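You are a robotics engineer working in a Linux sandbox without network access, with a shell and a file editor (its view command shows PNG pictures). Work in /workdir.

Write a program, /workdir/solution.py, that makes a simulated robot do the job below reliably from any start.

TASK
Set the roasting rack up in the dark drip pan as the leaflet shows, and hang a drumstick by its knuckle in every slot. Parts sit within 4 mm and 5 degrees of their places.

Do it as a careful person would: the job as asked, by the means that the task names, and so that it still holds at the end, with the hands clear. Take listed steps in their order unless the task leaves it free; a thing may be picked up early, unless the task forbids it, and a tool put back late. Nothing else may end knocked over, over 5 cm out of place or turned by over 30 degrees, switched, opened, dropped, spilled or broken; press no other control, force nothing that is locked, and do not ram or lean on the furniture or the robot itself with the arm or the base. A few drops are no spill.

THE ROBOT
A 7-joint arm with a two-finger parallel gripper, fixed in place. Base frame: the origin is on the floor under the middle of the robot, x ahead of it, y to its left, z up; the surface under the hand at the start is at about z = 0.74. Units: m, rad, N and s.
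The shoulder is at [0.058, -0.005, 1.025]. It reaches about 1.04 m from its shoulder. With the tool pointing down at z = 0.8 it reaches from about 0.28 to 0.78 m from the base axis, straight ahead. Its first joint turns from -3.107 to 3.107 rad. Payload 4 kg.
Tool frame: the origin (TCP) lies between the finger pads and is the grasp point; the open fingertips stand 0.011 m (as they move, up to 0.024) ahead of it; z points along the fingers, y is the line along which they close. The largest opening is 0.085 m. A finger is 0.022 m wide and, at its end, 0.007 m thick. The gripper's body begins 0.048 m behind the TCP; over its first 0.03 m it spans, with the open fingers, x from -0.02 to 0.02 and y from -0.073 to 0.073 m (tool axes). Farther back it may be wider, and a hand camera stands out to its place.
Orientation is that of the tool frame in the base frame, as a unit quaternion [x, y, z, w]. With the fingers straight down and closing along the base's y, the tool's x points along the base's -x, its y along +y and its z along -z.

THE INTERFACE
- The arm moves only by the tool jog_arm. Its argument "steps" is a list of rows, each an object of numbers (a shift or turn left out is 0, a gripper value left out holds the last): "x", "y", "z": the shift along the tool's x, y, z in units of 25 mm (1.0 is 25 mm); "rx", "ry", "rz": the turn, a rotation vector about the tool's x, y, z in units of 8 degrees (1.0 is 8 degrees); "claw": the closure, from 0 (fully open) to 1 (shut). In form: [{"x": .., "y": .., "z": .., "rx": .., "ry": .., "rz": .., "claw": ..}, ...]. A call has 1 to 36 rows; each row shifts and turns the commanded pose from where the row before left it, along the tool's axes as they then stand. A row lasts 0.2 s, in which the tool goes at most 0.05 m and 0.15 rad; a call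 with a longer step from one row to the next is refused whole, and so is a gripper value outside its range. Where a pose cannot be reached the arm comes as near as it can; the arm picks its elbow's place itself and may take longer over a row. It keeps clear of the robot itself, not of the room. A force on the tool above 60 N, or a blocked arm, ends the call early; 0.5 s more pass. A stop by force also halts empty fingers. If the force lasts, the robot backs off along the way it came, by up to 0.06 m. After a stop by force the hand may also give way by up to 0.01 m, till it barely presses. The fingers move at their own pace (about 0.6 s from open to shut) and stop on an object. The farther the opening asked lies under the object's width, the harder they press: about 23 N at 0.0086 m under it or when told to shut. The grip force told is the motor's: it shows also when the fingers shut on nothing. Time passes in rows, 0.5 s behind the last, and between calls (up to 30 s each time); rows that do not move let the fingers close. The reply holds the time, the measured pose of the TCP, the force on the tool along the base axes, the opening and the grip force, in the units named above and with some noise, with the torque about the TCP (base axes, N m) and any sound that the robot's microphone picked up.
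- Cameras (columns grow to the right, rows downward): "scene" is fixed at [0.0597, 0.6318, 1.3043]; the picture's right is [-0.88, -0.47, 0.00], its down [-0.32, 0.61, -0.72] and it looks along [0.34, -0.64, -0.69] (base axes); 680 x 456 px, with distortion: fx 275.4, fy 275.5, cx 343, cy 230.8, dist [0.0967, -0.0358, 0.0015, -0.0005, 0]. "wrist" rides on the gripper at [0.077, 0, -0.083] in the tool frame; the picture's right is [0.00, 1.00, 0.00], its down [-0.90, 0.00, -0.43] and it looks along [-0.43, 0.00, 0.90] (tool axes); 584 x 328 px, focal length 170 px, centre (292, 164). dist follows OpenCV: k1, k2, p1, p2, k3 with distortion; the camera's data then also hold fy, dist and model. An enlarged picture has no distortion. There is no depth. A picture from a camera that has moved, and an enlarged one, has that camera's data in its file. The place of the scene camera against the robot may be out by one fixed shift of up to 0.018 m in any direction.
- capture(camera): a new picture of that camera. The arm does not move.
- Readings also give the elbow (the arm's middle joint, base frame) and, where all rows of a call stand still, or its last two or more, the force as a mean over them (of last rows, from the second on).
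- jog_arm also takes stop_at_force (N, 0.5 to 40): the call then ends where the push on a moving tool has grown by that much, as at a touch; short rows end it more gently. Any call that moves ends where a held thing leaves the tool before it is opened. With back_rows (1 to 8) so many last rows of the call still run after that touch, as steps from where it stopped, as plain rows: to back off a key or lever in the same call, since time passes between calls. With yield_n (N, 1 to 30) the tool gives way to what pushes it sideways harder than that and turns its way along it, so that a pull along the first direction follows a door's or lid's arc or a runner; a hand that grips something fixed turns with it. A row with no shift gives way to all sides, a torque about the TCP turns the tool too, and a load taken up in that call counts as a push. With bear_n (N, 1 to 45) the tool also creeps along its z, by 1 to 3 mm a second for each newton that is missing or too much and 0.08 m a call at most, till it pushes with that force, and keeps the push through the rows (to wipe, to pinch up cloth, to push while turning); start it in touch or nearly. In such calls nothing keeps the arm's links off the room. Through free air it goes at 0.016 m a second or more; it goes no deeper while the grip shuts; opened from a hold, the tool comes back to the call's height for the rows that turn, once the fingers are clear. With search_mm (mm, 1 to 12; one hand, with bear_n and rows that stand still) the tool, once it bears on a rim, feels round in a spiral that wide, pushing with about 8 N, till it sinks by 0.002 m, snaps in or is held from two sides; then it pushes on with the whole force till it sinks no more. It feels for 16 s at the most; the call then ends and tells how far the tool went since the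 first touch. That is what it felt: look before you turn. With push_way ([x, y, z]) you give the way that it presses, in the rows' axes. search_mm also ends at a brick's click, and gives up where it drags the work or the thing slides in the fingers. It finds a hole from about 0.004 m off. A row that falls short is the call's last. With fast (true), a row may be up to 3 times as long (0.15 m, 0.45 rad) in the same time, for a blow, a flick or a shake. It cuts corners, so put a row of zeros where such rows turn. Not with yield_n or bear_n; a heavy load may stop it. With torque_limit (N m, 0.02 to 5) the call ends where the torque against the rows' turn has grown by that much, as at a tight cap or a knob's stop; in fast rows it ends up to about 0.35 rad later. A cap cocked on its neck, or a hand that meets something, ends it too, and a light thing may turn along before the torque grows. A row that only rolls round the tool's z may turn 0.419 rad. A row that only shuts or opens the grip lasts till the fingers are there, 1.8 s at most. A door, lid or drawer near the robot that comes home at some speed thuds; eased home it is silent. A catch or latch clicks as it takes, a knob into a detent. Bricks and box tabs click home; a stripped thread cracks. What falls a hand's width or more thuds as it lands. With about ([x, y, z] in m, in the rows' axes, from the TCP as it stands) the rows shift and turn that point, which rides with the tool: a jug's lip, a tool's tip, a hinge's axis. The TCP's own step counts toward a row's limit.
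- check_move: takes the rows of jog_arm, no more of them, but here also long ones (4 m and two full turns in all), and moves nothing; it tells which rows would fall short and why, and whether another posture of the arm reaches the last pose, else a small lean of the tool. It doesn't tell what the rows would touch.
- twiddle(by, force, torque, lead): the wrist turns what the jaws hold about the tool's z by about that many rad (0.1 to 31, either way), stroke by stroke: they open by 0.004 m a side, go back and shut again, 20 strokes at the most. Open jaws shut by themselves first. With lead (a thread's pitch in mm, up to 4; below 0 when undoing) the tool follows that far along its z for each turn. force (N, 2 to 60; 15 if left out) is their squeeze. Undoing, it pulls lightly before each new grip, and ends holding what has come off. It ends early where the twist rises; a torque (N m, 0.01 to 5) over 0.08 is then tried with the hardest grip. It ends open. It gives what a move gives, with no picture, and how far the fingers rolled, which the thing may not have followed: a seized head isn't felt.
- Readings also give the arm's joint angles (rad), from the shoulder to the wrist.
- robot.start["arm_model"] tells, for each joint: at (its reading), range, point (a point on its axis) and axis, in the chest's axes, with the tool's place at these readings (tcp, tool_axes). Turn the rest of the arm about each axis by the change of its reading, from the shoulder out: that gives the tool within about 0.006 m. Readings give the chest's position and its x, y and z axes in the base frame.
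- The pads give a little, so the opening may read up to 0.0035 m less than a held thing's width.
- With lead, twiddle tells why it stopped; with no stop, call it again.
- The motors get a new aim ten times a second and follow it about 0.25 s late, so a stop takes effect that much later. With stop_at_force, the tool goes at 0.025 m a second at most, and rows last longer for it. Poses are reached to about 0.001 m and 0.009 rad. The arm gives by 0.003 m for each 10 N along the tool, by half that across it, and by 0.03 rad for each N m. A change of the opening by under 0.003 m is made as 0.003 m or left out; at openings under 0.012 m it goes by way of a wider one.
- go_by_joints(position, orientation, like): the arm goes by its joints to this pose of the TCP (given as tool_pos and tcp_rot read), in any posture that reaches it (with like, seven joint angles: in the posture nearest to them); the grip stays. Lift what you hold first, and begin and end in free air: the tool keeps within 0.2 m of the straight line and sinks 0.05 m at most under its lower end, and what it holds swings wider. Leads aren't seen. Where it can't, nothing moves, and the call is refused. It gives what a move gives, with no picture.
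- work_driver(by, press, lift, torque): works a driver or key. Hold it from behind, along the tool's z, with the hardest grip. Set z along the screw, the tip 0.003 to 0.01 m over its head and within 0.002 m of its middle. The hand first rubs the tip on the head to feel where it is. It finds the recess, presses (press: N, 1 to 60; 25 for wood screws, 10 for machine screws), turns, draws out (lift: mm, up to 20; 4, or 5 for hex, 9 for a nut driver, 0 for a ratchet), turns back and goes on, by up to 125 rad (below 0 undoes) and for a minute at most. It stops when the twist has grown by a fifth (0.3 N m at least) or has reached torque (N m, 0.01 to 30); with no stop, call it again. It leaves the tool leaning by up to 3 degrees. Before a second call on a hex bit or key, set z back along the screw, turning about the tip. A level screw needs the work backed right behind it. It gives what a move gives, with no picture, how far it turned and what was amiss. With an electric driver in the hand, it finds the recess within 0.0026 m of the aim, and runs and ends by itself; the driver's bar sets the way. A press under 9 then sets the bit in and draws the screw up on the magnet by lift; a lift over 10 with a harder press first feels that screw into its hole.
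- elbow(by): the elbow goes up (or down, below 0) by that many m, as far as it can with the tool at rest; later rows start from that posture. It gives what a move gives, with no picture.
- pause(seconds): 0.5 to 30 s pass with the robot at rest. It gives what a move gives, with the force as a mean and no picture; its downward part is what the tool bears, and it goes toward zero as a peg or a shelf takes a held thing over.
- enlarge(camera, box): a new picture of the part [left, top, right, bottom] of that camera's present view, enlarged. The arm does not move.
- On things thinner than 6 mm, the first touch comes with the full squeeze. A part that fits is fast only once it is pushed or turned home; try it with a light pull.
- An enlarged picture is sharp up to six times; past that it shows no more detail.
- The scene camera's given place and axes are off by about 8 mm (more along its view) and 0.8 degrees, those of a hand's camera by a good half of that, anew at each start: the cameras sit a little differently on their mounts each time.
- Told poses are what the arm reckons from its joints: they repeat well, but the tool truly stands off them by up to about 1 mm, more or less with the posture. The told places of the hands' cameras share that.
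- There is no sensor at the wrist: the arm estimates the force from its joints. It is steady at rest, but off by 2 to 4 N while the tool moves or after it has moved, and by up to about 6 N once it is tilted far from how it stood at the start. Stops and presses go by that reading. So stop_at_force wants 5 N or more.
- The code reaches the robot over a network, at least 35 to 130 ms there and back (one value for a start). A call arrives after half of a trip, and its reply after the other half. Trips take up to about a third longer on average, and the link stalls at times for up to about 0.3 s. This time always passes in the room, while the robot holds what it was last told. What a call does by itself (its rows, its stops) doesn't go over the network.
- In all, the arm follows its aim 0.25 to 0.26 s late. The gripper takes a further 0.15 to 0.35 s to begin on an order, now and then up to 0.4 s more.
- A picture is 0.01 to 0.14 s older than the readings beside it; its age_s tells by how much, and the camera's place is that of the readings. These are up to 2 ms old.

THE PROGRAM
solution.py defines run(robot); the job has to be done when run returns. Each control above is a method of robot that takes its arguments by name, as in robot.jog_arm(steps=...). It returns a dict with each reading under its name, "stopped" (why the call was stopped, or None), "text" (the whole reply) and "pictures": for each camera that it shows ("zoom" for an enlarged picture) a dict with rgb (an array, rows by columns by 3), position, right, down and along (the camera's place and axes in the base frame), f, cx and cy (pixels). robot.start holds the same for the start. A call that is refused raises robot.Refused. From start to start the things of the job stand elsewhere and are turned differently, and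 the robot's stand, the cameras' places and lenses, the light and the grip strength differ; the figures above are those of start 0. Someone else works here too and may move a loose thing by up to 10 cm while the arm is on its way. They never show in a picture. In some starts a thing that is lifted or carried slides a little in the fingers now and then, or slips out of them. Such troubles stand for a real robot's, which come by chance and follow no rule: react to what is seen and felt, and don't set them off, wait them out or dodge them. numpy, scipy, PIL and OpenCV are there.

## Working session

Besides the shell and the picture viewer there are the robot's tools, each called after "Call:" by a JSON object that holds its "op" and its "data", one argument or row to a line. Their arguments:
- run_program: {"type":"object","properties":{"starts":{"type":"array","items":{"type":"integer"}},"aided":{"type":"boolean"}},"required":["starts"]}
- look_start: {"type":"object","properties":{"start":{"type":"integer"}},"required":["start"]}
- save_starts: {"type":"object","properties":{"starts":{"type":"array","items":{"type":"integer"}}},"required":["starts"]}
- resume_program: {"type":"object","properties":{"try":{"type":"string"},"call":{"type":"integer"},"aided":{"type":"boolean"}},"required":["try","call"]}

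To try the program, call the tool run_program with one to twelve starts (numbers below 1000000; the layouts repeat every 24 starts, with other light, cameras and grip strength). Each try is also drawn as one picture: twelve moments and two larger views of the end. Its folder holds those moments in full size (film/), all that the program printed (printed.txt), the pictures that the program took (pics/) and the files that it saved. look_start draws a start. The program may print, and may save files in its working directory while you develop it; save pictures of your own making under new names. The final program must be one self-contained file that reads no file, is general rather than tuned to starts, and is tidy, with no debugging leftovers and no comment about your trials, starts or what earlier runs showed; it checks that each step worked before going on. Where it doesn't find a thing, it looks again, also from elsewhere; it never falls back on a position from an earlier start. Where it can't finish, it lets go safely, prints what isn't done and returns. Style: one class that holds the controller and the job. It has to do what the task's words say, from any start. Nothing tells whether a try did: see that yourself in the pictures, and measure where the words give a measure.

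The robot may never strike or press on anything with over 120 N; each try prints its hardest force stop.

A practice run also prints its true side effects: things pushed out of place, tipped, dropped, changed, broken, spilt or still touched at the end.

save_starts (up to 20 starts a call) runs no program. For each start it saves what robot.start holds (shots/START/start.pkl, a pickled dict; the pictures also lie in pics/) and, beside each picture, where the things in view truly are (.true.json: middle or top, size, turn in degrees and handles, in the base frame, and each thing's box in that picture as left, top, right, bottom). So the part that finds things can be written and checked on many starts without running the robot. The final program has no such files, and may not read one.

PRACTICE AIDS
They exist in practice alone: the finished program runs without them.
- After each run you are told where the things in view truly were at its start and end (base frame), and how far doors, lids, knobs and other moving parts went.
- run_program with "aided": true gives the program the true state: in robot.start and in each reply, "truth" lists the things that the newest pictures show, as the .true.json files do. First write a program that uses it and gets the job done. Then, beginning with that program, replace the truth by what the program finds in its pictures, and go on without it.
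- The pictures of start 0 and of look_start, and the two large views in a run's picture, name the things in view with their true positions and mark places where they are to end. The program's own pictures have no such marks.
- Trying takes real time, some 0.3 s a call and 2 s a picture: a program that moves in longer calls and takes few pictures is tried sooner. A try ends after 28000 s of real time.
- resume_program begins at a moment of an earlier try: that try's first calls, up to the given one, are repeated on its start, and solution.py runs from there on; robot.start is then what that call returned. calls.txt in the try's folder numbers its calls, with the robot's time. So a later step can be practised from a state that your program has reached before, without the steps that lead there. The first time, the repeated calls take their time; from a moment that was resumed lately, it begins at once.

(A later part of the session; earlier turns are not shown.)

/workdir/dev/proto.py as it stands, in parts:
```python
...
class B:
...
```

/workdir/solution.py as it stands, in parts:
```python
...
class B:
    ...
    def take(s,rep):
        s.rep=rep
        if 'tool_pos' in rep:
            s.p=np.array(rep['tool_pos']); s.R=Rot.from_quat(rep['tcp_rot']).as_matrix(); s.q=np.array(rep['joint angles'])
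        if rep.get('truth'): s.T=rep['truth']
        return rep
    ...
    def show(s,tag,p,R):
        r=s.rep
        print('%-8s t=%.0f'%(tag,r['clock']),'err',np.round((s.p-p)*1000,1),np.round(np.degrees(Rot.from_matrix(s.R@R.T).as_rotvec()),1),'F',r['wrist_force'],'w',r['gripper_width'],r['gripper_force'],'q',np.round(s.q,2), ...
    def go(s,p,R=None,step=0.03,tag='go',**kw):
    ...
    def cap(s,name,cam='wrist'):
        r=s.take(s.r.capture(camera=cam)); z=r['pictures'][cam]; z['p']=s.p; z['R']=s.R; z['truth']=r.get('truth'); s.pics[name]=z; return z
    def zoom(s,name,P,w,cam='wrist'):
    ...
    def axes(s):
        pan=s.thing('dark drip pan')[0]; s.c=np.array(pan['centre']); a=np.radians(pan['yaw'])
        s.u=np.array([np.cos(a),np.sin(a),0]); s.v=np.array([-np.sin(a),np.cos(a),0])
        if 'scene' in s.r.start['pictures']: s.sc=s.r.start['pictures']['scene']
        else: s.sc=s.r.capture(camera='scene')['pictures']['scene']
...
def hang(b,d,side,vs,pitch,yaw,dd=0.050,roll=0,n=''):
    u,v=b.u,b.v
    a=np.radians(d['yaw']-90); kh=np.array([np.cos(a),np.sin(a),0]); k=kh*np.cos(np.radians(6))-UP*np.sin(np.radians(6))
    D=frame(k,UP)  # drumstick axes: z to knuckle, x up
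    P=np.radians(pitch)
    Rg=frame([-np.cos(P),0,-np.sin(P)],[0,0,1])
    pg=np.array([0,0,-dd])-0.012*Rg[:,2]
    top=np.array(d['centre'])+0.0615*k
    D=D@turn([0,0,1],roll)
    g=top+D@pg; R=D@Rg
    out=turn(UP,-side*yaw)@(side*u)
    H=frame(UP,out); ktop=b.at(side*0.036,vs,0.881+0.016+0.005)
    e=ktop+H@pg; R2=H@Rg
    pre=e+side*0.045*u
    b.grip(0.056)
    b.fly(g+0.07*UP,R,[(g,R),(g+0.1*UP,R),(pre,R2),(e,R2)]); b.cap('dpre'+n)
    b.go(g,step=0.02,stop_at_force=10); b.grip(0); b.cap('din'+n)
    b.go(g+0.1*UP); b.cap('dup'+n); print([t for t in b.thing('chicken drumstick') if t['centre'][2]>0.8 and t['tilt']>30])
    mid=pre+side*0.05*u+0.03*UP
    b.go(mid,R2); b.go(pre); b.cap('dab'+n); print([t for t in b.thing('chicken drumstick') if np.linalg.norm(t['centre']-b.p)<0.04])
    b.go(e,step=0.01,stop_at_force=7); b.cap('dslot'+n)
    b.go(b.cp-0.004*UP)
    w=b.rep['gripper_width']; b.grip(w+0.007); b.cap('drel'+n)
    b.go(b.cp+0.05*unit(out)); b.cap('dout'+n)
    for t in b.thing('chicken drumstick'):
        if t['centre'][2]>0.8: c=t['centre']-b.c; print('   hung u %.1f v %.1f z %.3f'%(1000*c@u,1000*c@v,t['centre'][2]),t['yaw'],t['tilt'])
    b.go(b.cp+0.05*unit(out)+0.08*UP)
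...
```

View /workdir/m1.png

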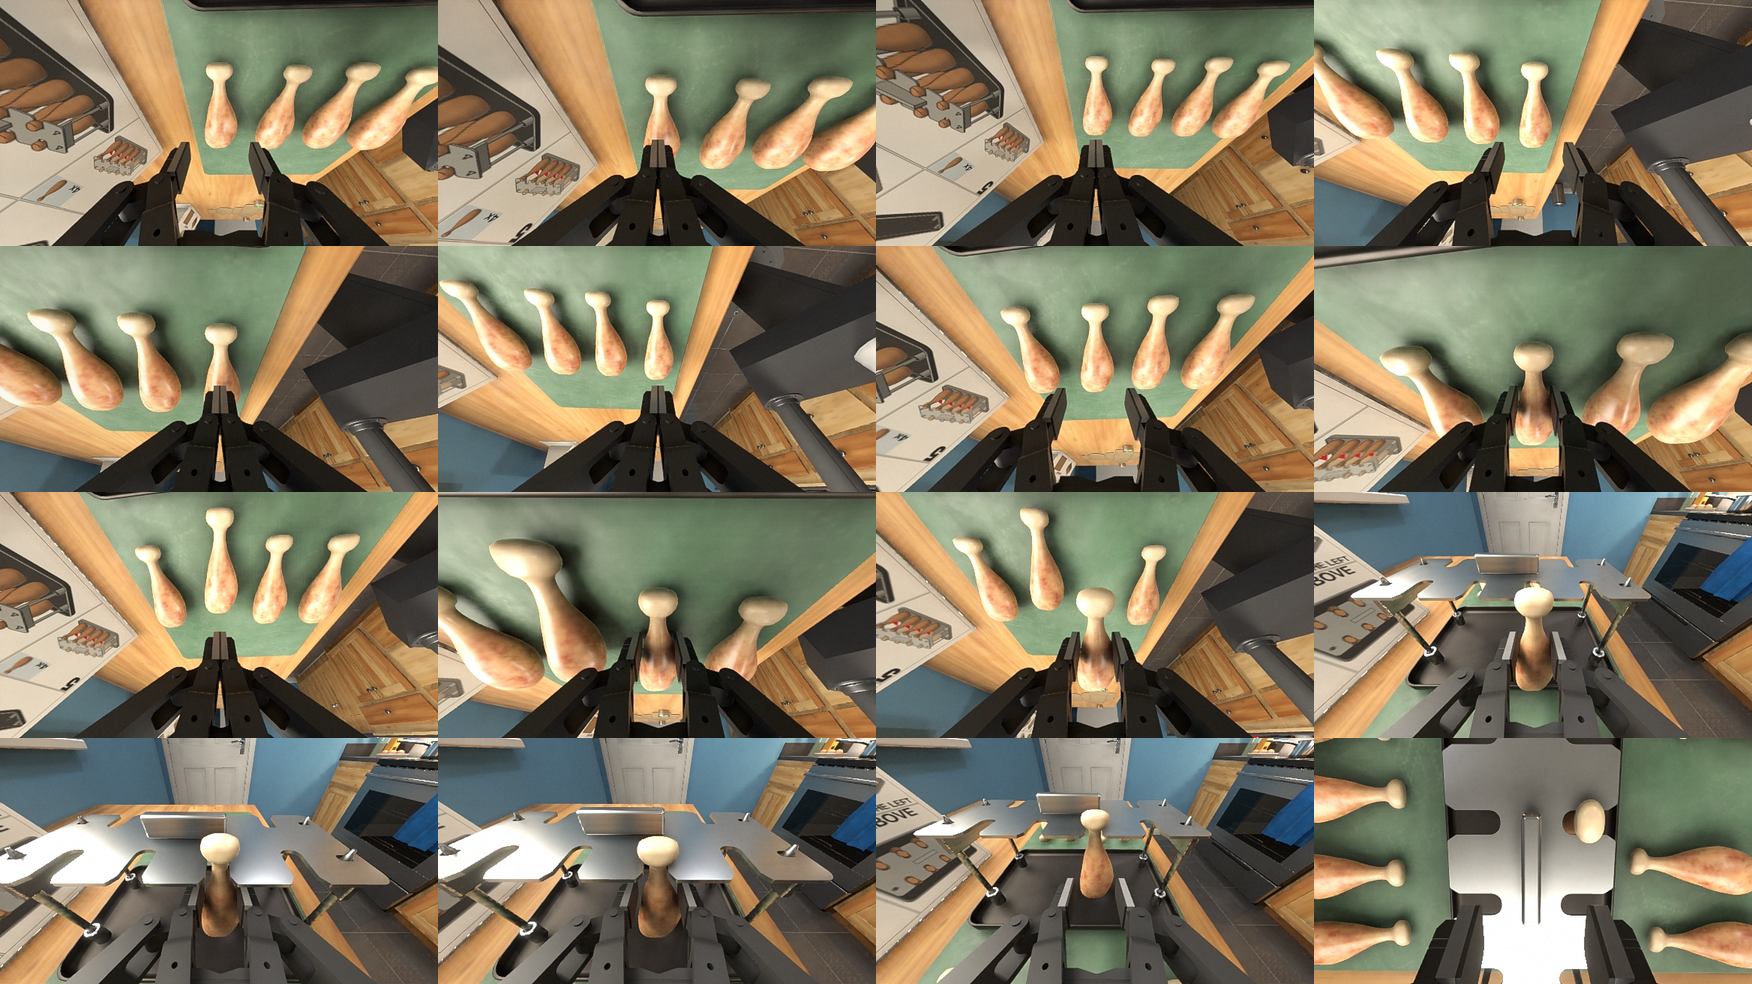

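```bash
cd /workdir
cat > dev/core.py <<'EOF'
import itertools

import cv2
import numpy as np
from scipy.spatial.transform import Rotation

X, Y, UP = np.eye(3)


def unit(v):
    v = np.asarray(v, float)
    return v / np.linalg.norm(v, axis=-1, keepdims=True)


def shift(x=0.0, y=0.0, z=0.0):
    T = np.eye(4)
    T[:3, 3] = x, y, z
    return T


def turn(axis, degrees):
    T = np.eye(4)
    T[:3, :3] = Rotation.from_rotvec(unit(axis) * np.radians(degrees)).as_matrix()
    return T


def pose(origin, z, x):
    """The pose at origin with this z axis, and its x axis as near to x as may be."""
    z = unit(z)
    x = unit(x - z * (x @ z))
    T = shift(*origin)
    T[:3, :3] = np.column_stack([x, np.cross(z, x), z])
    return T


def moved(T, by):
    return shift(*by) @ T


def carry(T, points):
    return np.asarray(points, float) @ T[:3, :3].T + T[:3, 3]


inv = np.linalg.inv


def gap(A, B):
    """Distance and angle (degrees) between two poses."""
    angle = Rotation.from_matrix(A[:3, :3].T @ B[:3, :3]).magnitude()
    return np.linalg.norm(A[:3, 3] - B[:3, 3]), np.degrees(angle)


def between(A, B, part):
    T = shift(*(A[:3, 3] + part * (B[:3, 3] - A[:3, 3])))
    spin = Rotation.from_matrix(A[:3, :3].T @ B[:3, :3]).as_rotvec()
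    T[:3, :3] = A[:3, :3] @ Rotation.from_rotvec(part * spin).as_matrix()
    return T


def hand_parts(width):
    """Convex pieces of the hand in tool axes, each as (outline in y-z, x from, x to)."""
    h = width / 2
    tip = np.sqrt(0.05715 ** 2 - (h - 0.0049) ** 2) - 0.033
    knee = (0.059 + 0.16 * h + 0.006, -0.078 - 0.55 * max(h - 0.017, 0))
    side = [([(h, tip), (h + 0.007, tip), (h + 0.007, tip - 0.04), (h, tip - 0.04)], 0.011),
            ([(h, tip - 0.006), (h + 0.0135, tip - 0.006), (h + 0.0135, tip - 0.04), (h, tip - 0.04)], 0.009),
            ([(h, tip - 0.04), (h + 0.0135, tip - 0.04), (h + 0.031, tip - 0.048), (h + 0.002, tip - 0.052)], 0.015),
            ([(h + 0.02, tip - 0.048), (h + 0.031, tip - 0.048), (knee[0] + 0.002, knee[1]), (0.04, -0.09)], 0.015),
            ([(h + 0.002, tip - 0.044), (h + 0.014, tip - 0.044), (0.019, -0.085), (0.007, -0.085)], 0.0195)]
    parts = [(np.array(o) * (s, 1), -w, w) for o, w in side for s in (1, -1)]
    for x0, x1, y, z0, z1 in ((-0.02, 0.02, 0.043, -0.1, -0.07), (-0.02, 0.02, 0.02, -0.07, -0.05),
                              (-0.039, 0.039, 0.018, -0.25, -0.1), (-0.018, 0.018, 0.039, -0.25, -0.1),
                              (-0.03, 0.03, 0.03, -0.25, -0.1), (-0.047, 0.047, 0.047, -0.36, -0.25),
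                              (-0.057, -0.03, 0.015, -0.125, -0.087), (0.065, 0.102, 0.015, -0.121, -0.087),
                              (0.039, 0.085, 0.047, -0.178, -0.14)):
        parts.append((np.array([(y, z1), (-y, z1), (-y, z0), (y, z0)]), x0, x1))
    return parts


def hand_points(width):
    points = []
    for outline, x0, x1 in hand_parts(width):
        step = 0.006 if outline[:, 1].max() > -0.06 else 0.014
        ring = np.vstack([np.linspace(a, b, int(np.linalg.norm(b - a) / step) + 2)[:-1]
                          for a, b in zip(outline, np.roll(outline, -1, 0))])
        for x in np.linspace(x0, x1, int((x1 - x0) / step) + 2):
            points.append(np.c_[np.full(len(ring), x), ring])
    return np.vstack(points)


# A drumstick: distance from the knuckle's top, half width (x), half thickness (y).
DRUM = np.array([(0, 4, 3), (1, 9, 7), (4, 12.2, 9.4), (8.5, 13.4, 10.2), (13, 11.5, 9), (17, 7.2, 6.8), (23, 6.4, 6.2),
                 (34, 7.6, 7.2), (42, 10, 9.2), (51, 13.5, 12.2), (59, 17, 15), (68, 20, 17.8), (85, 23.2, 20.5),
                 (101, 22.5, 20), (114, 18.5, 16.5), (120, 13, 11.5), (123, 5, 4.5)]) / 1000


class Space:
    """Boxes and drumsticks that the hand must keep clear of."""

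    def __init__(self):
        self.boxes, self.drums = [], []

    def box(self, T, low, high):
        low, high = np.array(low), np.array(high)
        self.boxes.append((inv(T @ shift(*(low + high) / 2)), (high - low) / 2))

    def drum(self, T):
        self.drums.append(inv(T))

    def clearance(self, points):
        least = 1.0
        for T, half in self.boxes:
            q = np.abs(carry(T, points)) - half
            least = min(least, (np.linalg.norm(np.maximum(q, 0), axis=1) + np.minimum(q.max(1), 0)).min())
        for T in self.drums:
            q = carry(T, points)
            out = np.hypot(q[:, 0], q[:, 1]) - np.interp(-q[:, 2], DRUM[:, 0], DRUM[:, 1])
            end = np.maximum(q[:, 2], -q[:, 2] - DRUM[-1, 0])
            least = min(least, np.where(end > 0, np.hypot(np.maximum(out, 0), end), out).min())
        return least


class Arm:
    SWIVELS = np.radians(np.arange(-90, 91, 7.5))

    def __init__(self, start):
        model = start["arm_model"]
        points = np.array(model["point"]) + start["chest position"]
        self.shoulder = np.r_[points[0, :2], points[1, 2]]
        self.lengths = [np.linalg.norm(points[3] - points[1]), np.linalg.norm(points[5] - points[3]),
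                        np.linalg.norm(np.array(model["tcp"]) - model["point"][5])]
        self.limits = np.array(model["range"])

    def postures(self, T):
        """Joint angles that reach T, one set for each swivel of the elbow, and their margins to the limits."""
        upper, fore, hand = self.lengths
        wrist = T[:3, 3] - hand * T[:3, 2] - self.shoulder
        spare = upper + fore - np.linalg.norm(wrist)
        n, d = unit(wrist), upper + fore - max(spare, 1e-4)
        a = (upper ** 2 - fore ** 2 + d * d) / (2 * d)
        top = unit(UP - n * n[2])
        elbow = a * n + np.sqrt(max(upper ** 2 - a * a, 0)) * (np.outer(np.cos(self.SWIVELS), top)
                                                               + np.outer(np.sin(self.SWIVELS), np.cross(n, top)))
        first, second = unit(elbow), unit(n * d - elbow)
        q1, q2 = np.arctan2(first[:, 1], first[:, 0]), np.arccos(first[:, 2])
        R = Rotation.from_euler("ZY", np.c_[q1, q2])
        local = R.inv().apply(second)
        q3, q4 = -np.arctan2(local[:, 1], local[:, 0]), np.arccos(np.clip(local[:, 2], -1, 1))
        M = (R * Rotation.from_euler("ZY", np.c_[-q3, q4])).inv().as_matrix() @ T[:3, :3] * (-1, -1, 1)
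        q = np.c_[q1, q2, q3, q4, -np.arctan2(M[:, 1, 2], M[:, 0, 2]), np.arccos(np.clip(M[:, 2, 2], -1, 1)),
                  -np.arctan2(M[:, 2, 1], -M[:, 2, 0])]
        margin = np.minimum(q - self.limits[:, 0], self.limits[:, 1] - q).min(1)
        return q, np.minimum(np.minimum(margin, q[:, 5]), 12 * (spare - 0.004))

    def posture(self, poses):
        """The joint angles at the first pose that suit all of them best, and their margin."""
        sets = [self.postures(T) for T in poses]
        margin = np.min([m for _, m in sets], 0)
        for (a, _), (b, _) in zip(sets, sets[1:]):
            margin = np.where(np.abs(a - b).max(1) > np.pi, -1, margin)
        best = np.argmax(np.minimum(margin, 0.35) - 0.12 * self.SWIVELS ** 2)
        return sets[0][0][best], margin[best]
EOF
cat > dev/plan_test.py <<'EOF'
import sys,json,pickle; sys.path.insert(0,'dev')
from core import *
def rack_space(P,hung):
    S=Space(); S.box(P,(-1,-1,-.1),(1,1,0)); S.box(P,(-.085,-.1425,0),(.085,.1425,.02))
    S.box(P,(-.055,-.135,.126),(.055,.135,.129)); S.box(P,(-.006,-.035,.126),(.006,.035,.151))
    for s in(1,-1):
        S.box(P@shift(0,s*.122,0),(-.049,-.0035,.101),(.049,.0035,.137))
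        for t in(1,-1): S.box(P@shift(t*.041,s*.122,0),(-.003,-.003,0),(.003,.003,.11))
    for (s,v) in hung: S.drum(P@shift(s*.036,v,.144))
    return S
def grasp(pitch,dd=0.056,roll=0):
    # tool in drumstick axes; drumstick y is up as it lies, z to the knuckle
    return turn(UP,roll)@shift(0,0,-dd)@turn(X,pitch)@pose((0,0.012,0),-Y,UP)
arm=Arm(pickle.load(open('shots/0/start.pkl','rb')))
H=hand_points(0.038); print(len(H))
for px,py in [(0.42,0.335),(0.513,0.179),(0.57,0.18),(0.56,0.36)]:
    P=shift(px,py,0.752)@turn(UP,-45); print('pan',px,py)
    for side in(-1,1):
      for order in ([-.084,.084,.028,-.028],[.084,.028,-.028,-.084]):
        hung=[] if side<0 else [(-1,v) for v in order]; txt=''
        for v in order:
            S=rack_space(P,hung); opts=[]
            for beta,psi,gam in itertools.product((0,8,15,22),(-10,0,10,20,30),(-10,0,10)):
                D=P@shift(side*.036,v,.129)@turn(UP,-side*90)@turn(UP,-side*psi)@turn(X,beta)@turn(Y,gam)@shift(0,0,.017)
                T=D@grasp(4)
                m=arm.posture([T,moved(T,side*0.045*P[:3,0])])[1]
                if m<0.12: continue
                c=S.clearance(carry(T,H))
                opts.append((min(c,0.005)*1000+min(m,0.3)*10-beta*0.15-abs(gam)*0.1-abs(psi)*0.01,beta,psi,gam,round(c*1000,1),round(m,2)))
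            txt+=' v%d:%s'%(v*1000,str(tuple(float(x) for x in max(opts)[1:])) if opts else None); hung.append((side,v))
        print('  ',side,txt)
print(grasp(10).round(3))
EOF
python3 dev/plan_test.py
```

```text
2592
pan 0.42 0.335
   -1  v-84:(0.0, 0.0, -10.0, 8.1, 0.36) v84:(0.0, 30.0, 0.0, 4.5, 0.35) v28:(0.0, 0.0, 0.0, 5.3, 0.34) v-28:(0.0, 0.0, 0.0, 5.3, 0.36)
   -1  v84:(0.0, 30.0, 0.0, 4.5, 0.35) v28:(0.0, 0.0, 0.0, 5.3, 0.34) v-28:(0.0, 0.0, 0.0, 5.3, 0.36) v-84:(0.0, 0.0, 0.0, 2.3, 0.38)
   1  v-84:(0.0, 0.0, 10.0, 8.1, 0.34) v84:(0.0, 30.0, 0.0, 4.5, 0.35) v28:(0.0, 10.0, 0.0, 5.0, 0.35) v-28:(0.0, 0.0, 0.0, 5.3, 0.33)
   1  v84:(0.0, 30.0, 0.0, 4.5, 0.35) v28:(0.0, 10.0, 0.0, 5.0, 0.35) v-28:(0.0, 0.0, 0.0, 5.3, 0.33) v-84:(0.0, 0.0, 0.0, 2.3, 0.33)
pan 0.513 0.179
   -1  v-84:(0.0, 0.0, -10.0, 8.1, 0.35) v84:(0.0, 0.0, 10.0, 8.1, 0.42) v28:(0.0, 0.0, 0.0, 5.3, 0.37) v-28:(0.0, 0.0, 0.0, 5.3, 0.4)
   -1  v84:(0.0, 0.0, 10.0, 8.1, 0.42) v28:(0.0, 0.0, 0.0, 5.3, 0.37) v-28:(0.0, 0.0, 0.0, 5.3, 0.4) v-84:(0.0, 0.0, 0.0, 2.3, 0.4)
   1  v-84:(0.0, 20.0, 10.0, 3.6, 0.26) v84:(0.0, 30.0, 0.0, 4.5, 0.35) v28:(0.0, 30.0, 0.0, 9.8, 0.38) v-28:(8.0, 20.0, 10.0, 6.5, 0.32)
   1  v84:(0.0, 30.0, 0.0, 4.5, 0.35) v28:(0.0, 30.0, 0.0, 9.8, 0.38) v-28:(0.0, 30.0, 0.0, 9.8, 0.34) v-84:(0.0, 20.0, 10.0, 3.1, 0.26)
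pan 0.57 0.18
   -1  v-84:(0.0, 0.0, -10.0, 8.1, 0.33) v84:(0.0, 0.0, 10.0, 8.1, 0.35) v28:(0.0, 0.0, 0.0, 5.3, 0.35) v-28:(0.0, 0.0, 0.0, 5.3, 0.35)
   -1  v84:(0.0, 0.0, 10.0, 8.1, 0.35) v28:(0.0, 0.0, 0.0, 5.3, 0.35) v-28:(0.0, 0.0, 0.0, 5.3, 0.35) v-84:(0.0, 0.0, 0.0, 2.3, 0.39)
   1  v-84:(8.0, 20.0, 10.0, 3.5, 0.15) v84:(22.0, 30.0, 10.0, 5.5, 0.17) v28:(0.0, 30.0, 0.0, 9.8, 0.24) v-28:(15.0, 30.0, 10.0, 6.8, 0.35)
   1  v84:(22.0, 30.0, 10.0, 5.5, 0.17) v28:(0.0, 30.0, 0.0, 9.8, 0.24) v-28:(0.0, 30.0, 0.0, 9.8, 0.32) v-84:(8.0, 20.0, 10.0, 3.5, 0.15)
pan 0.56 0.36
   -1  v-84:(0.0, 0.0, -10.0, 8.1, 0.35) v84:(0.0, 30.0, 0.0, 4.5, 0.47) v28:(0.0, 10.0, 0.0, 5.0, 0.36) v-28:(0.0, 0.0, 0.0, 5.3, 0.36)
   -1  v84:(0.0, 30.0, 0.0, 4.5, 0.47) v28:(0.0, 10.0, 0.0, 5.0, 0.36) v-28:(0.0, 0.0, 0.0, 5.3, 0.36) v-84:(0.0, 0.0, 0.0, 2.3, 0.35)
   1  v-84:(0.0, 10.0, 10.0, 6.4, 0.17) v84:(8.0, 30.0, 0.0, 7.1, 0.25) v28:(0.0, 30.0, 0.0, 9.8, 0.39) v-28:(8.0, 20.0, 10.0, 6.5, 0.34)
   1  v84:(8.0, 30.0, 0.0, 7.1, 0.25) v28:(0.0, 30.0, 0.0, 9.8, 0.39) v-28:(0.0, 20.0, 0.0, 6.9, 0.33) v-84:(0.0, 20.0, 10.0, 3.1, 0.35)
[[ 0.    -1.     0.     0.   ]
 [-0.174  0.    -0.985  0.012]
 [ 0.985  0.    -0.174 -0.054]
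 [ 0.     0.     0.     1.   ]]
```

```bash
cd /workdir
cat > dev/p1.py <<'EOF'
import pickle
CAMT=pose((0.077,0,-0.083),(-0.43,0,0.90),Y)
def grasp(pitch,dd=0.056,roll=0):
    return turn(UP,roll)@shift(0,0,-dd)@turn(X,pitch)@pose((0,0.012,0),-Y,UP)
def truepose(t):
    c=np.array(t['centre'],float); T=shift(*c)@turn(UP,t['yaw'])@turn(X,t['tilt']); n=t['name']
    if 'drumstick' in n and 'leaf' not in n: return T@shift(0,0,0.0615)
    T=shift(*c)@turn(UP,t['yaw'])
    if 'pan' in n: return T@shift(0,0,-0.015)
    if 'leg' in n: return T@shift(0,0,0.0555)
    if 'plate' in n: return T@shift(0,0,-0.0095)
    if 'stand' in n: return T@shift(0,0,0.015)
    return T
class Lost(Exception): pass
class Job:
    def __init__(s,robot):
        s.r=robot; s.arm=Arm(robot.start) if 'arm_model' in robot.start else None; s.pics={}; s.held=None; s.prev=None; s.take(robot.start); s.cmd=s.T; s.hung=[]
    def take(s,rep):
        s.rep=rep
        if 'tool_pos' in rep:
            s.T=shift(*rep['tool_pos']); s.T[:3,:3]=Rotation.from_quat(rep['tcp_rot']).as_matrix(); s.q=np.array(rep['joint angles']); s.w=rep['gripper_width']; s.t=rep['clock']
        if rep.get('truth'):
            s.truth=rep['truth']
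            if s.prev:
                for t in s.truth:
                    same=[o for o in s.prev if o['name']==t['name']]
                    if same and len(same)>=len(s.things(t['name'])) and not s.held and min(np.linalg.norm(np.subtract(o['centre'],t['centre'])) for o in same)>0.004 and t['centre'][2]<0.8: print('  MOVED?',t['name'],t['centre'],t['yaw'],t['tilt'])
            s.prev=s.truth
        return rep
    def things(s,name): return [t for t in s.truth if t['name']==name]
    def nearest(s,name,p): return min(s.things(name),key=lambda t:np.linalg.norm(t['centre']-p))
    def show(s,tag,T):
        r=s.rep; d,a=gap(s.T,T); h=''
        if s.held and s.things(s.held):
            t=s.nearest(s.held,s.T[:3,3]); h='held %s y%d t%d'%(np.round(1000*carry(inv(s.T),t['centre'])).astype(int),t['yaw'],t['tilt'])
        print('%-6s t=%.0f e %.1f %.1f'%(tag,s.t,d*1000,a),'w',s.w,'q',np.round(s.q,1),h,(r['stopped'] or '')[:60], r.get('sound',''))
    def rows(s,way,step=0.03):
        A=s.cmd; out=[]
        for B in way:
            d,a=gap(A,B); n=max(1,int(np.ceil(max(d/step,a/6.5)))); P=A
            for i in range(1,n+1):
                Q=between(A,B,i/n); D=inv(P)@Q; P=Q
                out.append(dict(zip(('x','y','z','rx','ry','rz'),np.r_[D[:3,3]/0.025,Rotation.from_matrix(D[:3,:3]).as_rotvec(degrees=True)/8].tolist())))
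            A=B
        return out
    def go(s,*way,step=0.03,tag='go',**kw):
        rows=s.rows(way,step)
        for i in range(0,len(rows),36):
            s.take(s.r.jog_arm(steps=rows[i:i+36],**kw))
            if s.rep['stopped']: break
        s.cmd=s.T if s.rep['stopped'] or gap(s.T,way[-1])[0]>0.004 else way[-1]
        s.show(tag,way[-1])
        if 'left the tool' in (s.rep['stopped'] or ''): print(s.rep['text']); raise Lost()
        return s.rep['stopped']
    def grip(s,w):
        s.take(s.r.jog_arm(steps=[dict(claw=float(np.clip(1-w/0.0855,0,1)))])); s.show('grip',s.cmd)
    def fly(s,T,*then):
        q,m=s.arm.posture([T,*then])
        if m<0.1: print('LOW MARGIN',m)
        s.take(s.r.go_by_joints(position=T[:3,3].tolist(),orientation=Rotation.from_matrix(T[:3,:3]).as_quat().tolist(),like=q.tolist()))
        s.cmd=T; s.show('fly',T)
    def travel(s,T,*then):
        if s.cmd[2,3]<0.97: s.go(moved(s.cmd,UP*(0.97-s.cmd[2,3])),tag='up')
        if T[2,3]>0.969: return s.fly(T,*then)
        V=moved(T,UP*(0.97-T[2,3])); out=unit((V[:3,3]-s.arm.shoulder)*(1,1,0))
        for k in range(12):
            if s.arm.posture([V,T,*then])[1]>0.12: break
            V=moved(V,-0.01*out)
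        s.fly(V,T,*then); s.go(T)
    def cap(s,name,pts=None):
        if pts is None: r=s.r.capture(camera='wrist'); z=r['pictures']['wrist']
        else:
            d=carry(inv(s.T@CAMT),pts); uv=d[:,:2]/d[:,2:]*169.7+(292,164); lo=np.maximum(uv.min(0)-14,0); hi=np.minimum(uv.max(0)+14,(584,328))
            r=s.r.enlarge(camera='wrist',box=np.r_[lo,hi].tolist()); z=r['pictures']['zoom']
        s.take(r); z.update(T=s.T,truth=r.get('truth'),w=s.w); s.pics[name]=z; return z
    def eye(s,target,dist,yaw,lean,lean_to=None):
        # camera looks at target, which appears 15 deg above the centre
        B=s.P[:3,:3]; F=shift(*target)@np.block([[B,np.zeros((3,1))],[np.array([[0,0,0,1.]])]])@turn(UP,yaw)@turn(X,lean)@shift(0,0,dist)@turn(X,180-15)
        return F@inv(CAMT)
    def space(s,skip=None):
        P=s.P; S=Space(); S.box(P,(-1,-1,-.1),(1,1,0)); S.box(P,(-.085,-.1425,0),(.085,.1425,.02))
        S.box(P,(-.055,-.135,.126),(.055,.135,.129)); S.box(P,(-.006,-.035,.126),(.006,.035,.151))
        for k in(1,-1):
            S.box(P@shift(0,k*.122,0),(-.049,-.0035,.101),(.049,.0035,.137))
            for t in(1,-1): S.box(P@shift(t*.041,k*.122,0),(-.003,-.003,0),(.003,.003,.11))
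        for (k,v) in s.hung: S.drum(P@shift(k*.036,v,.144))
        for D in s.lying:
            if D is not skip: S.drum(D)
        return S
    def box(s,T,lo,hi): return carry(T,list(itertools.product(*zip(lo,hi))))
    def survey(s,name):
        s.grip(0.0855) if s.w<0.08 else None
        s.travel(s.eye(s.P[:3,3],0.42,0,8)); s.cap(name)
        s.P=truepose(s.things('dark drip pan')[0])
    def frames(s):
        for k,side in enumerate((1,-1)):
            fs=[truepose(t) for t in s.things('steel leg frame') if carry(inv(s.P),t['centre'])[0]>0.1]
            F=max(fs,key=lambda F:F[:3,3]@s.P[:3,1]); G=shift(0.003,0,-0.011)@turn(Y,-32)@pose((0,0,0),-UP,-X)
            s.grip(0.04); g=F@G; pre=g@shift(0,0,-0.07)
            s.travel(pre,g,moved(g,0.045*UP)); s.cap('fpre%d'%k); s.cap('fprez%d'%k,s.box(F,(-.06,-.06,-.125),(.06,.06,.01)))
            F=truepose(s.nearest('steel leg frame',F[:3,3]-0.055*UP)); g=F@G
            s.go(g,stop_at_force=12); s.grip(0); s.held='steel leg frame'
            s.go(moved(g,0.04*UP),step=0.01)
            inhand=lambda: s.box(s.T@inv(G),(-.05,-.01,-.125),(-.028,.01,.012))
            s.cap('fupz%d'%k,inhand())
            e=s.P@shift(0,side*.122,.126)@G
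            s.go(moved(g,0.06*UP-0.05*s.P[:3,0]),moved(e,0.06*UP)); s.cap('fhi%d'%k); s.cap('fhiz%d'%k,inhand())
            s.P=truepose(s.things('dark drip pan')[0]); e=s.P@shift(0,side*.122,.126)@G
            s.go(moved(e,0.034*UP)); s.cap('flo%d'%k); s.cap('floz%d'%k,inhand())
            s.go(moved(e,-0.006*UP),step=0.005,stop_at_force=8); s.grip(0.04); s.held=None
            s.go(s.cmd@shift(0,0,-0.07)); s.cap('fdone%d'%k)
            s.survey('ovf%d'%k)
    def plate(s):
        t=s.things('slotted steel plate')[0]; L=truepose(t); opts=[]
        G=shift(0,0,0.028)@turn(X,14)@pose((0,0,0),-UP,Y)
        for a,b in itertools.product((0,180),(0,180)):
            g=L@turn(UP,a)@G; e=s.P@shift(0,0,.129)@turn(UP,b)@G
            opts.append((min(s.arm.posture([moved(g,.1*UP),g,e])[1],0.5)-gap(g,e)[1]/400,a,b))
        _,a,b=max(opts); L=L@turn(UP,a); g=L@G; E=s.P@shift(0,0,.129)@turn(UP,b); e=E@G
        s.grip(0.04); s.travel(moved(g,0.13*UP),g,e); s.cap('ppre'); s.cap('pprez',s.box(L,(-.06,-.14,0),(.06,.14,0)))
        t=s.things('slotted steel plate')[0]; L=truepose(t)@turn(UP,a); g=L@G; print(t)
        s.go(moved(g,0.04*UP)); s.go(g,stop_at_force=10); s.grip(0); s.held='slotted steel plate'; s.cap('pin')
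        side=moved(e,0.05*UP-0.2*s.P[:3,0])
        s.go(moved(g,0.07*UP)); s.go(side); s.cap('pside')
        s.go(moved(e,0.05*UP),moved(e,0.018*UP)); s.cap('pab')
        s.go(moved(e,-0.006*UP),step=0.005,stop_at_force=8); s.grip(0.04); s.held=None; s.go(moved(s.cmd,0.08*UP)); s.cap('pdone')
    def drum(s,side,v,n):
        s.survey('ovd%d'%n)
        s.lying=[truepose(t) for t in s.things('chicken drumstick') if t['centre'][2]<0.8]
        mine=[D for D in s.lying if carry(inv(s.P),D[:3,3])[0]*side>0]
        if not mine: print('NONE LEFT'); return
        D=max(mine,key=lambda D:D[:3,3]@s.P[:3,1]); S=s.space(D); H=hand_points(0.05); opts=[]
        for pitch,roll in itertools.product((0,4,8),(-16,-8,0,8,16)):
            g=D@grasp(pitch,roll=roll); up=moved(g,0.07*UP+0.01*side*s.P[:3,0]); m=s.arm.posture([up,g])[1]
            c0=S.clearance(carry(g,H)); c=min(S.clearance(carry(T,H[H[:,2]<-0.03])) for T in (g,between(g,up,0.5),up))
            opts.append((min(c,0.012)*1000+min(c0,0)*3000+min(m,0.25)*60+pitch*0.3-abs(roll)*0.1,pitch,roll,c0,c,m))
        print('pick',np.round(max(opts),3)); _,pitch,roll=max(opts)[:3]
        g=D@grasp(pitch,roll=roll); up=moved(g,0.07*UP+0.01*side*s.P[:3,0])
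        s.grip(0.05); s.travel(up,g); s.cap('dpre%d'%n)
        D2=truepose(s.nearest('chicken drumstick',carry(D,(0,0,-.06)))); g=D2@grasp(pitch,roll=roll)
        if s.go(g,step=0.02,stop_at_force=10): raise Lost()
        s.grip(0); s.held='chicken drumstick'; G=grasp(pitch); H=hand_points(0.038); opts=[]
        for beta,psi,gam in itertools.product((0,8,15,22),(0,10,20,30,40),(-10,0,10)):
            T=s.P@shift(side*.036,v,.129)@turn(UP,-side*90)@turn(UP,-side*psi)@turn(X,beta)@turn(Y,gam)@shift(0,0,.016)@G
            m=s.arm.posture([T,moved(T,side*0.045*s.P[:3,0])])[1]
            if m<0.05: continue
            c=S.clearance(carry(T,H))
            opts.append((min(c,0.005)*1000+min(m,0.3)*20-beta*0.15-abs(gam)*0.1-abs(psi)*0.01,beta,psi,gam,c*1000,m,T))
        o=max(opts,key=lambda o:o[0]); print('place',np.round(o[:-1],2)); e=o[-1]; u=side*s.P[:3,0]
        pre=moved(e,0.045*u+0.005*UP); st=moved(e,0.1*u+0.035*UP)
        s.go(moved(g,0.1*UP+0.01*u)); s.cap('dup%d'%n)
        print(s.r.check_move(steps=s.rows([st,pre,e]))['text'])
        s.go(st,pre); s.cap('dab%d'%n); s.cap('dabz%d'%n,s.box(s.T@inv(G),(-.03,-.015,-.04),(.03,.015,.005)))
        s.go(moved(e,0.005*UP),step=0.01,stop_at_force=7,tag='slot'); s.go(moved(s.cmd,-0.0045*UP)); s.grip(s.w+0.007); s.held=None
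        s.go(s.cmd@shift(0,0,-0.05)); s.cap('dout%d'%n); s.hung.append((side,v))
        t=s.nearest('chicken drumstick',e[:3,3]); print('HUNG',side,v,o[1:4],np.round(1000*carry(inv(s.P),t['centre'])),t['yaw'],t['tilt'])
        s.go(moved(s.cmd,0.03*u+0.03*UP))
def run(robot):
    s=Job(robot)
    try:
        s.P=truepose(s.things('dark drip pan')[0]); s.survey('ov0')
        pts=s.box(s.P,(-.085,-.1425,0),(.085,.1425,.03))
        for k,(yaw,lean,dist) in enumerate(((0,0,0.36),(75,-12,0.33),(75,25,0.33),(-75,25,0.33),(-75,-12,0.33))):
            s.travel(s.eye(s.P[:3,3],dist,yaw,lean)); s.cap('cal%d'%k,pts)
        s.survey('ov1'); s.frames(); s.plate()
        n=0
        for side in(-1,1):
            for v in(.084,.028,-.028,-.084):
                try: s.drum(side,v,n)
                except Lost: s.held=None; print('LOST',n); s.cap('lost%d'%n)
                n+=1
        s.survey('ovend'); s.travel(s.eye(s.P[:3,3]+0.13*UP,0.25,90,0)); s.cap('endz',s.box(s.P,(-.06,-.135,.13),(.06,.135,.145)))
        for t in s.things('chicken drumstick'): print('END',np.round(1000*carry(inv(s.P),t['centre'])),t['yaw'],t['tilt'])
    except Lost: print('LOST part'); s.held=None; s.survey('lost')
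    finally: pickle.dump(s.pics,open('ex.pkl','wb'))
EOF
cat dev/core.py dev/p1.py > solution.py; df -h /workdir | tail -1
```

```text
/dev/vda        252G  1.5G   80G   2% /
```

Call:
{"op": "run_program", "data": {
  "starts": [2],
  "aided": true
}}

```text
start 2: the program ran to its end; ended at 377 s after 232 calls; force stops 0; side effects: none; picture: runs/011_start2/film.png
truly, at the start (base frame, m): dark drip pan middle [0.558, 0.204, 0.767], turned -47.0 degrees; steel leg frame middle [0.79, -0.058, 0.824], turned -47.0 degrees; steel leg frame middle [0.849, -0.003, 0.824], turned -47.0 degrees; slotted steel plate middle [0.277, 0.532, 0.764], turned 25.0 degrees; chicken drumstick middle [0.345, 0.269, 0.77], turned 46.0 degrees; chicken drumstick middle [0.401, 0.315, 0.77], turned 44.0 degrees; chicken drumstick middle [0.452, 0.365, 0.77], turned 39.0 degrees; chicken drumstick middle [0.512, 0.417, 0.77], turned 43.0 degrees; chicken drumstick middle [0.614, -0.013, 0.77], turned -141.0 degrees; chicken drumstick middle [0.659, 0.04, 0.77], turned -135.0 degrees; chicken drumstick middle [0.721, 0.089, 0.77], turned -137.0 degrees; chicken drumstick middle [0.772, 0.138, 0.77], turned -133.0 degrees; herb rub tin middle [-0.019, 0.709, 0.752], turned -34.0 degrees
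truly, at the end (base frame, m): dark drip pan middle [0.558, 0.183, 0.767], turned -47.0 degrees; steel leg frame middle [0.469, 0.1, 0.822], turned -47.0 degrees; steel leg frame middle [0.647, 0.266, 0.822], turned -47.0 degrees; slotted steel plate middle [0.556, 0.181, 0.89], turned -47.0 degrees; chicken drumstick middle [0.345, 0.269, 0.77], turned 46.0 degrees; chicken drumstick middle [0.471, 0.152, 0.834], turned 43.0 degrees; chicken drumstick middle [0.518, 0.184, 0.834], turned 40.0 degrees; chicken drumstick middle [0.592, 0.264, 0.834], turned 60.0 degrees; chicken drumstick middle [0.614, -0.013, 0.77], turned -141.0 degrees; chicken drumstick middle [0.659, 0.04, 0.77], turned -135.0 degrees; chicken drumstick middle [0.601, 0.176, 0.834], turned -178.0 degrees; chicken drumstick middle [0.641, 0.215, 0.834], turned -167.0 degrees; green cutting board middle [0.558, 0.204, 0.746], turned -47.0 degrees; frame stand middle [0.82, -0.03, 0.767], turned -47.0 degrees; drumstick rack leaflet middle [0.764, 0.472, 0.873], turned -32.0 degrees
0333 q [ 0.2  1.  -0.1  0.8  0.1  1.3  2.1] held [-5  0 13] y-137 t96  
every row is in reach
go     t=320 e 1.4 0.3 w 0.0333 q [-0.5  1.5 -0.6  1.  -0.8  1.5  2.3] held [-5  0 14] y-178 t0  
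slot   t=323 e 0.9 0.1 w 0.0333 q [-0.5  1.5 -0.6  1.2 -0.8  1.4  2.4] held [-5  0 13] y-177 t0  
go     t=324 e 0.4 0.1 w 0.0333 q [-0.5  1.5 -0.6  1.2 -0.8  1.4  2.4] held [-5  0 13] y-177 t0  
grip   t=325 e 0.6 0.1 w 0.04 q [-0.5  1.5 -0.6  1.2 -0.8  1.4  2.4] held [-8 -1 12] y-177 t0  
go     t=326 e 0.5 0.0 w 0.04 q [-0.6  1.5 -0.6  1.1 -0.8  1.5  2.4]   
HUNG 1 0.028 (0, 40, 0) [35. 27. 82.] -177.0 0
go     t=327 e 1.1 0.1 w 0.04 q [-0.6  1.5 -0.6  1.  -0.8  1.5  2.3]   
grip   t=328 e 0.4 0.0 w 0.0851 q [-0.6  1.5 -0.6  1.  -0.8  1.5  2.3]   
up     t=330 e 0.7 0.2 w 0.0851 q [-0.6  1.3 -0.6  1.1 -0.8  1.6  2.2]   
fly    t=335 e 0.3 0.3 w 0.0851 q [ 0.1  0.1 -0.1  1.7 -0.2  1.   0.7]   
pick [1.8618e+01 8.0000e+00 0.0000e+00 1.0000e-03 1.0000e-03 6.9800e-01]
grip   t=336 e 0.4 0.3 w 0.0506 q [ 0.1  0.1 -0.1  1.7 -0.2  1.   0.7]   
fly    t=341 e 0.9 0.2 w 0.0506 q [ 0.2  0.6 -0.   1.2  0.2  1.1  2.1]   
go     t=342 e 0.9 0.2 w 0.0506 q [ 0.2  0.8 -0.   1.4  0.3  0.9  2. ]   
go     t=345 e 25.8 0.8 w 0.0506 q [0.2 0.8 0.  1.4 0.3 0.8 2. ]  stopped in row 4: the force on the tool changed by as much a 
LOST 6
grip   t=347 e 0.8 0.0 w 0.0851 q [0.2 0.8 0.  1.4 0.3 0.8 2. ]   
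up     t=349 e 3.7 0.7 w 0.0851 q [ 0.2  0.6 -0.   1.2  0.2  1.1  2.1]   
fly    t=353 e 0.4 0.1 w 0.0851 q [ 0.2  0.1  0.1  1.7 -0.2  1.   0.7]   
pick [1.8618e+01 8.0000e+00 0.0000e+00 1.0000e-03 1.0000e-03 6.9800e-01]
grip   t=355 e 0.4 0.1 w 0.0506 q [ 0.2  0.1  0.1  1.7 -0.2  1.   0.7]   
fly    t=360 e 0.7 0.1 w 0.0506 q [ 0.2  0.6 -0.   1.2  0.2  1.1  2.1]   
go     t=361 e 1.1 0.4 w 0.0506 q [0.2 0.8 0.  1.4 0.3 0.9 2. ]   
go     t=364 e 26.0 0.7 w 0.0506 q [ 0.2  0.8 -0.   1.4  0.3  0.8  2. ]  stopped in row 4: the force on the tool changed by as much a 
LOST 7
grip   t=365 e 0.8 0.2 w 0.0851 q [ 0.2  0.8 -0.   1.4  0.3  0.8  2. ]   
up     t=367 e 2.1 0.8 w 0.0851 q [ 0.1  0.6 -0.1  1.2  0.3  1.1  2.1]   
fly    t=372 e 0.8 0.3 w 0.0851 q [ 0.2  0.1  0.   1.7 -0.2  1.   0.7]   
fly    t=377 e 0.6 0.3 w 0.0851 q [ 0.2  0.7 -0.   0.9 -0.2  1.7  2.1]   
END [-208.  -97.   18.] 46.0 96
END [-37. -85.  82.] 43.0 0
END [-28. -29.  82.] 40.0 0
END [-36.  80.  82.] 60.0 0
END [182. -93.  18.] -141.0 96
END [173. -24.  18.] -135.0 96
END [34. 27. 82.] -178.0 0
END [33. 83. 82.] -167.0 0
```

```bash
cd /workdir && sed 's/q \[[^]]*\]//' runs/011_start2/printed.txt | grep -n -E "MOVED|LOST|HUNG|pick|place|stopped|short|LOW|NONE" | cut -c1-150; python3 - <<'EOF'
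import pickle
P=pickle.load(open('/workdir/runs/011_start2/ex.pkl','rb'))
last=None
for k,p in P.items():
    t=[t['centre'] for t in p['truth'] if 'pan' in t['name']]
    if t and t!=last: print(k,t); last=t
EOF
```

```text
20:go     t=58 e 7.0 0.2 w 0.0067  held [27 -1 36] y-47 t0 stopped in row 9: the force on the tool changed by as much a 
34:go     t=86 e 6.5 0.2 w 0.0067  held [25  0 37] y-47 t0 stopped in row 9: the force on the tool changed by as much a 
50:go     t=113 e 5.7 0.2 w 0.0122  held [-4  0 17] y-47 t0 stopped in row 5: the force on the tool changed by as much a 
55:pick [2.70e+01 0.00e+00 0.00e+00 8.00e-03 1.30e-02 8.84e-01]
61:place [10.    0.    0.   10.    8.38  0.38]
69:HUNG -1 0.084 (0, 0, 10) [-38.  84.  83.] 60.0 1
73:  MOVED? dark drip pan [0.559, 0.194, 0.767] -47.0 0
75:pick [2.82e+01 4.00e+00 0.00e+00 7.00e-03 1.30e-02 8.12e-01]
81:place [10.95  0.    0.    0.    4.95  0.35]
84:go     t=179 e 0.3 0.2 w 0.0  held [-66   0   4] y43 t75 stopped in row 18: the held thing left the tool; the command 
97:stopped in row 18: the held thing left the tool; the commanded pose is now the measured one
98:LOST 1
101:  MOVED? dark drip pan [0.558, 0.183, 0.767] -47.0 0
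103:pick [1.8597e+01 0.0000e+00 0.0000e+00 1.0000e-03 4.0000e-03 7.9600e-01]
109:place [11.    0.    0.    0.    9.52  0.36]
117:HUNG -1 -0.028 (0, 0, 0) [-27. -29.  82.] 40.0 0
122:pick [2.94e+01 8.00e+00 0.00e+00 7.00e-03 1.50e-02 7.16e-01]
128:place [8.4  0.   0.   0.   2.4  0.39]
136:HUNG -1 -0.084 (0, 0, 0) [-35. -85.  82.] 43.0 0
141:pick [ 1.8772e+01  0.0000e+00 -8.0000e+00  3.0000e-03  5.0000e-03  5.6400e-01]
147:place [ 9.4   8.   40.    0.   10.66  0.37]
155:HUNG 1 0.084 (8, 40, 0) [35. 83. 82.] -167.0 0
160:pick [2.0284e+01 0.0000e+00 0.0000e+00 5.0000e-03 5.0000e-03 8.0300e-01]
166:place [10.6   0.   40.    0.    6.02  0.39]
174:HUNG 1 0.028 (0, 40, 0) [35. 27. 82.] -177.0 0
179:pick [1.8618e+01 8.0000e+00 0.0000e+00 1.0000e-03 1.0000e-03 6.9800e-01]
183:go     t=345 e 25.8 0.8 w 0.0506   stopped in row 4: the force on the tool changed by as much a 
184:LOST 6
188:pick [1.8618e+01 8.0000e+00 0.0000e+00 1.0000e-03 1.0000e-03 6.9800e-01]
192:go     t=364 e 26.0 0.7 w 0.0506   stopped in row 4: the force on the tool changed by as much a 
193:LOST 7
ov0 [[0.558, 0.204, 0.767]]
ovd1 [[0.559, 0.194, 0.767]]
ovd2 [[0.558, 0.183, 0.767]]
```

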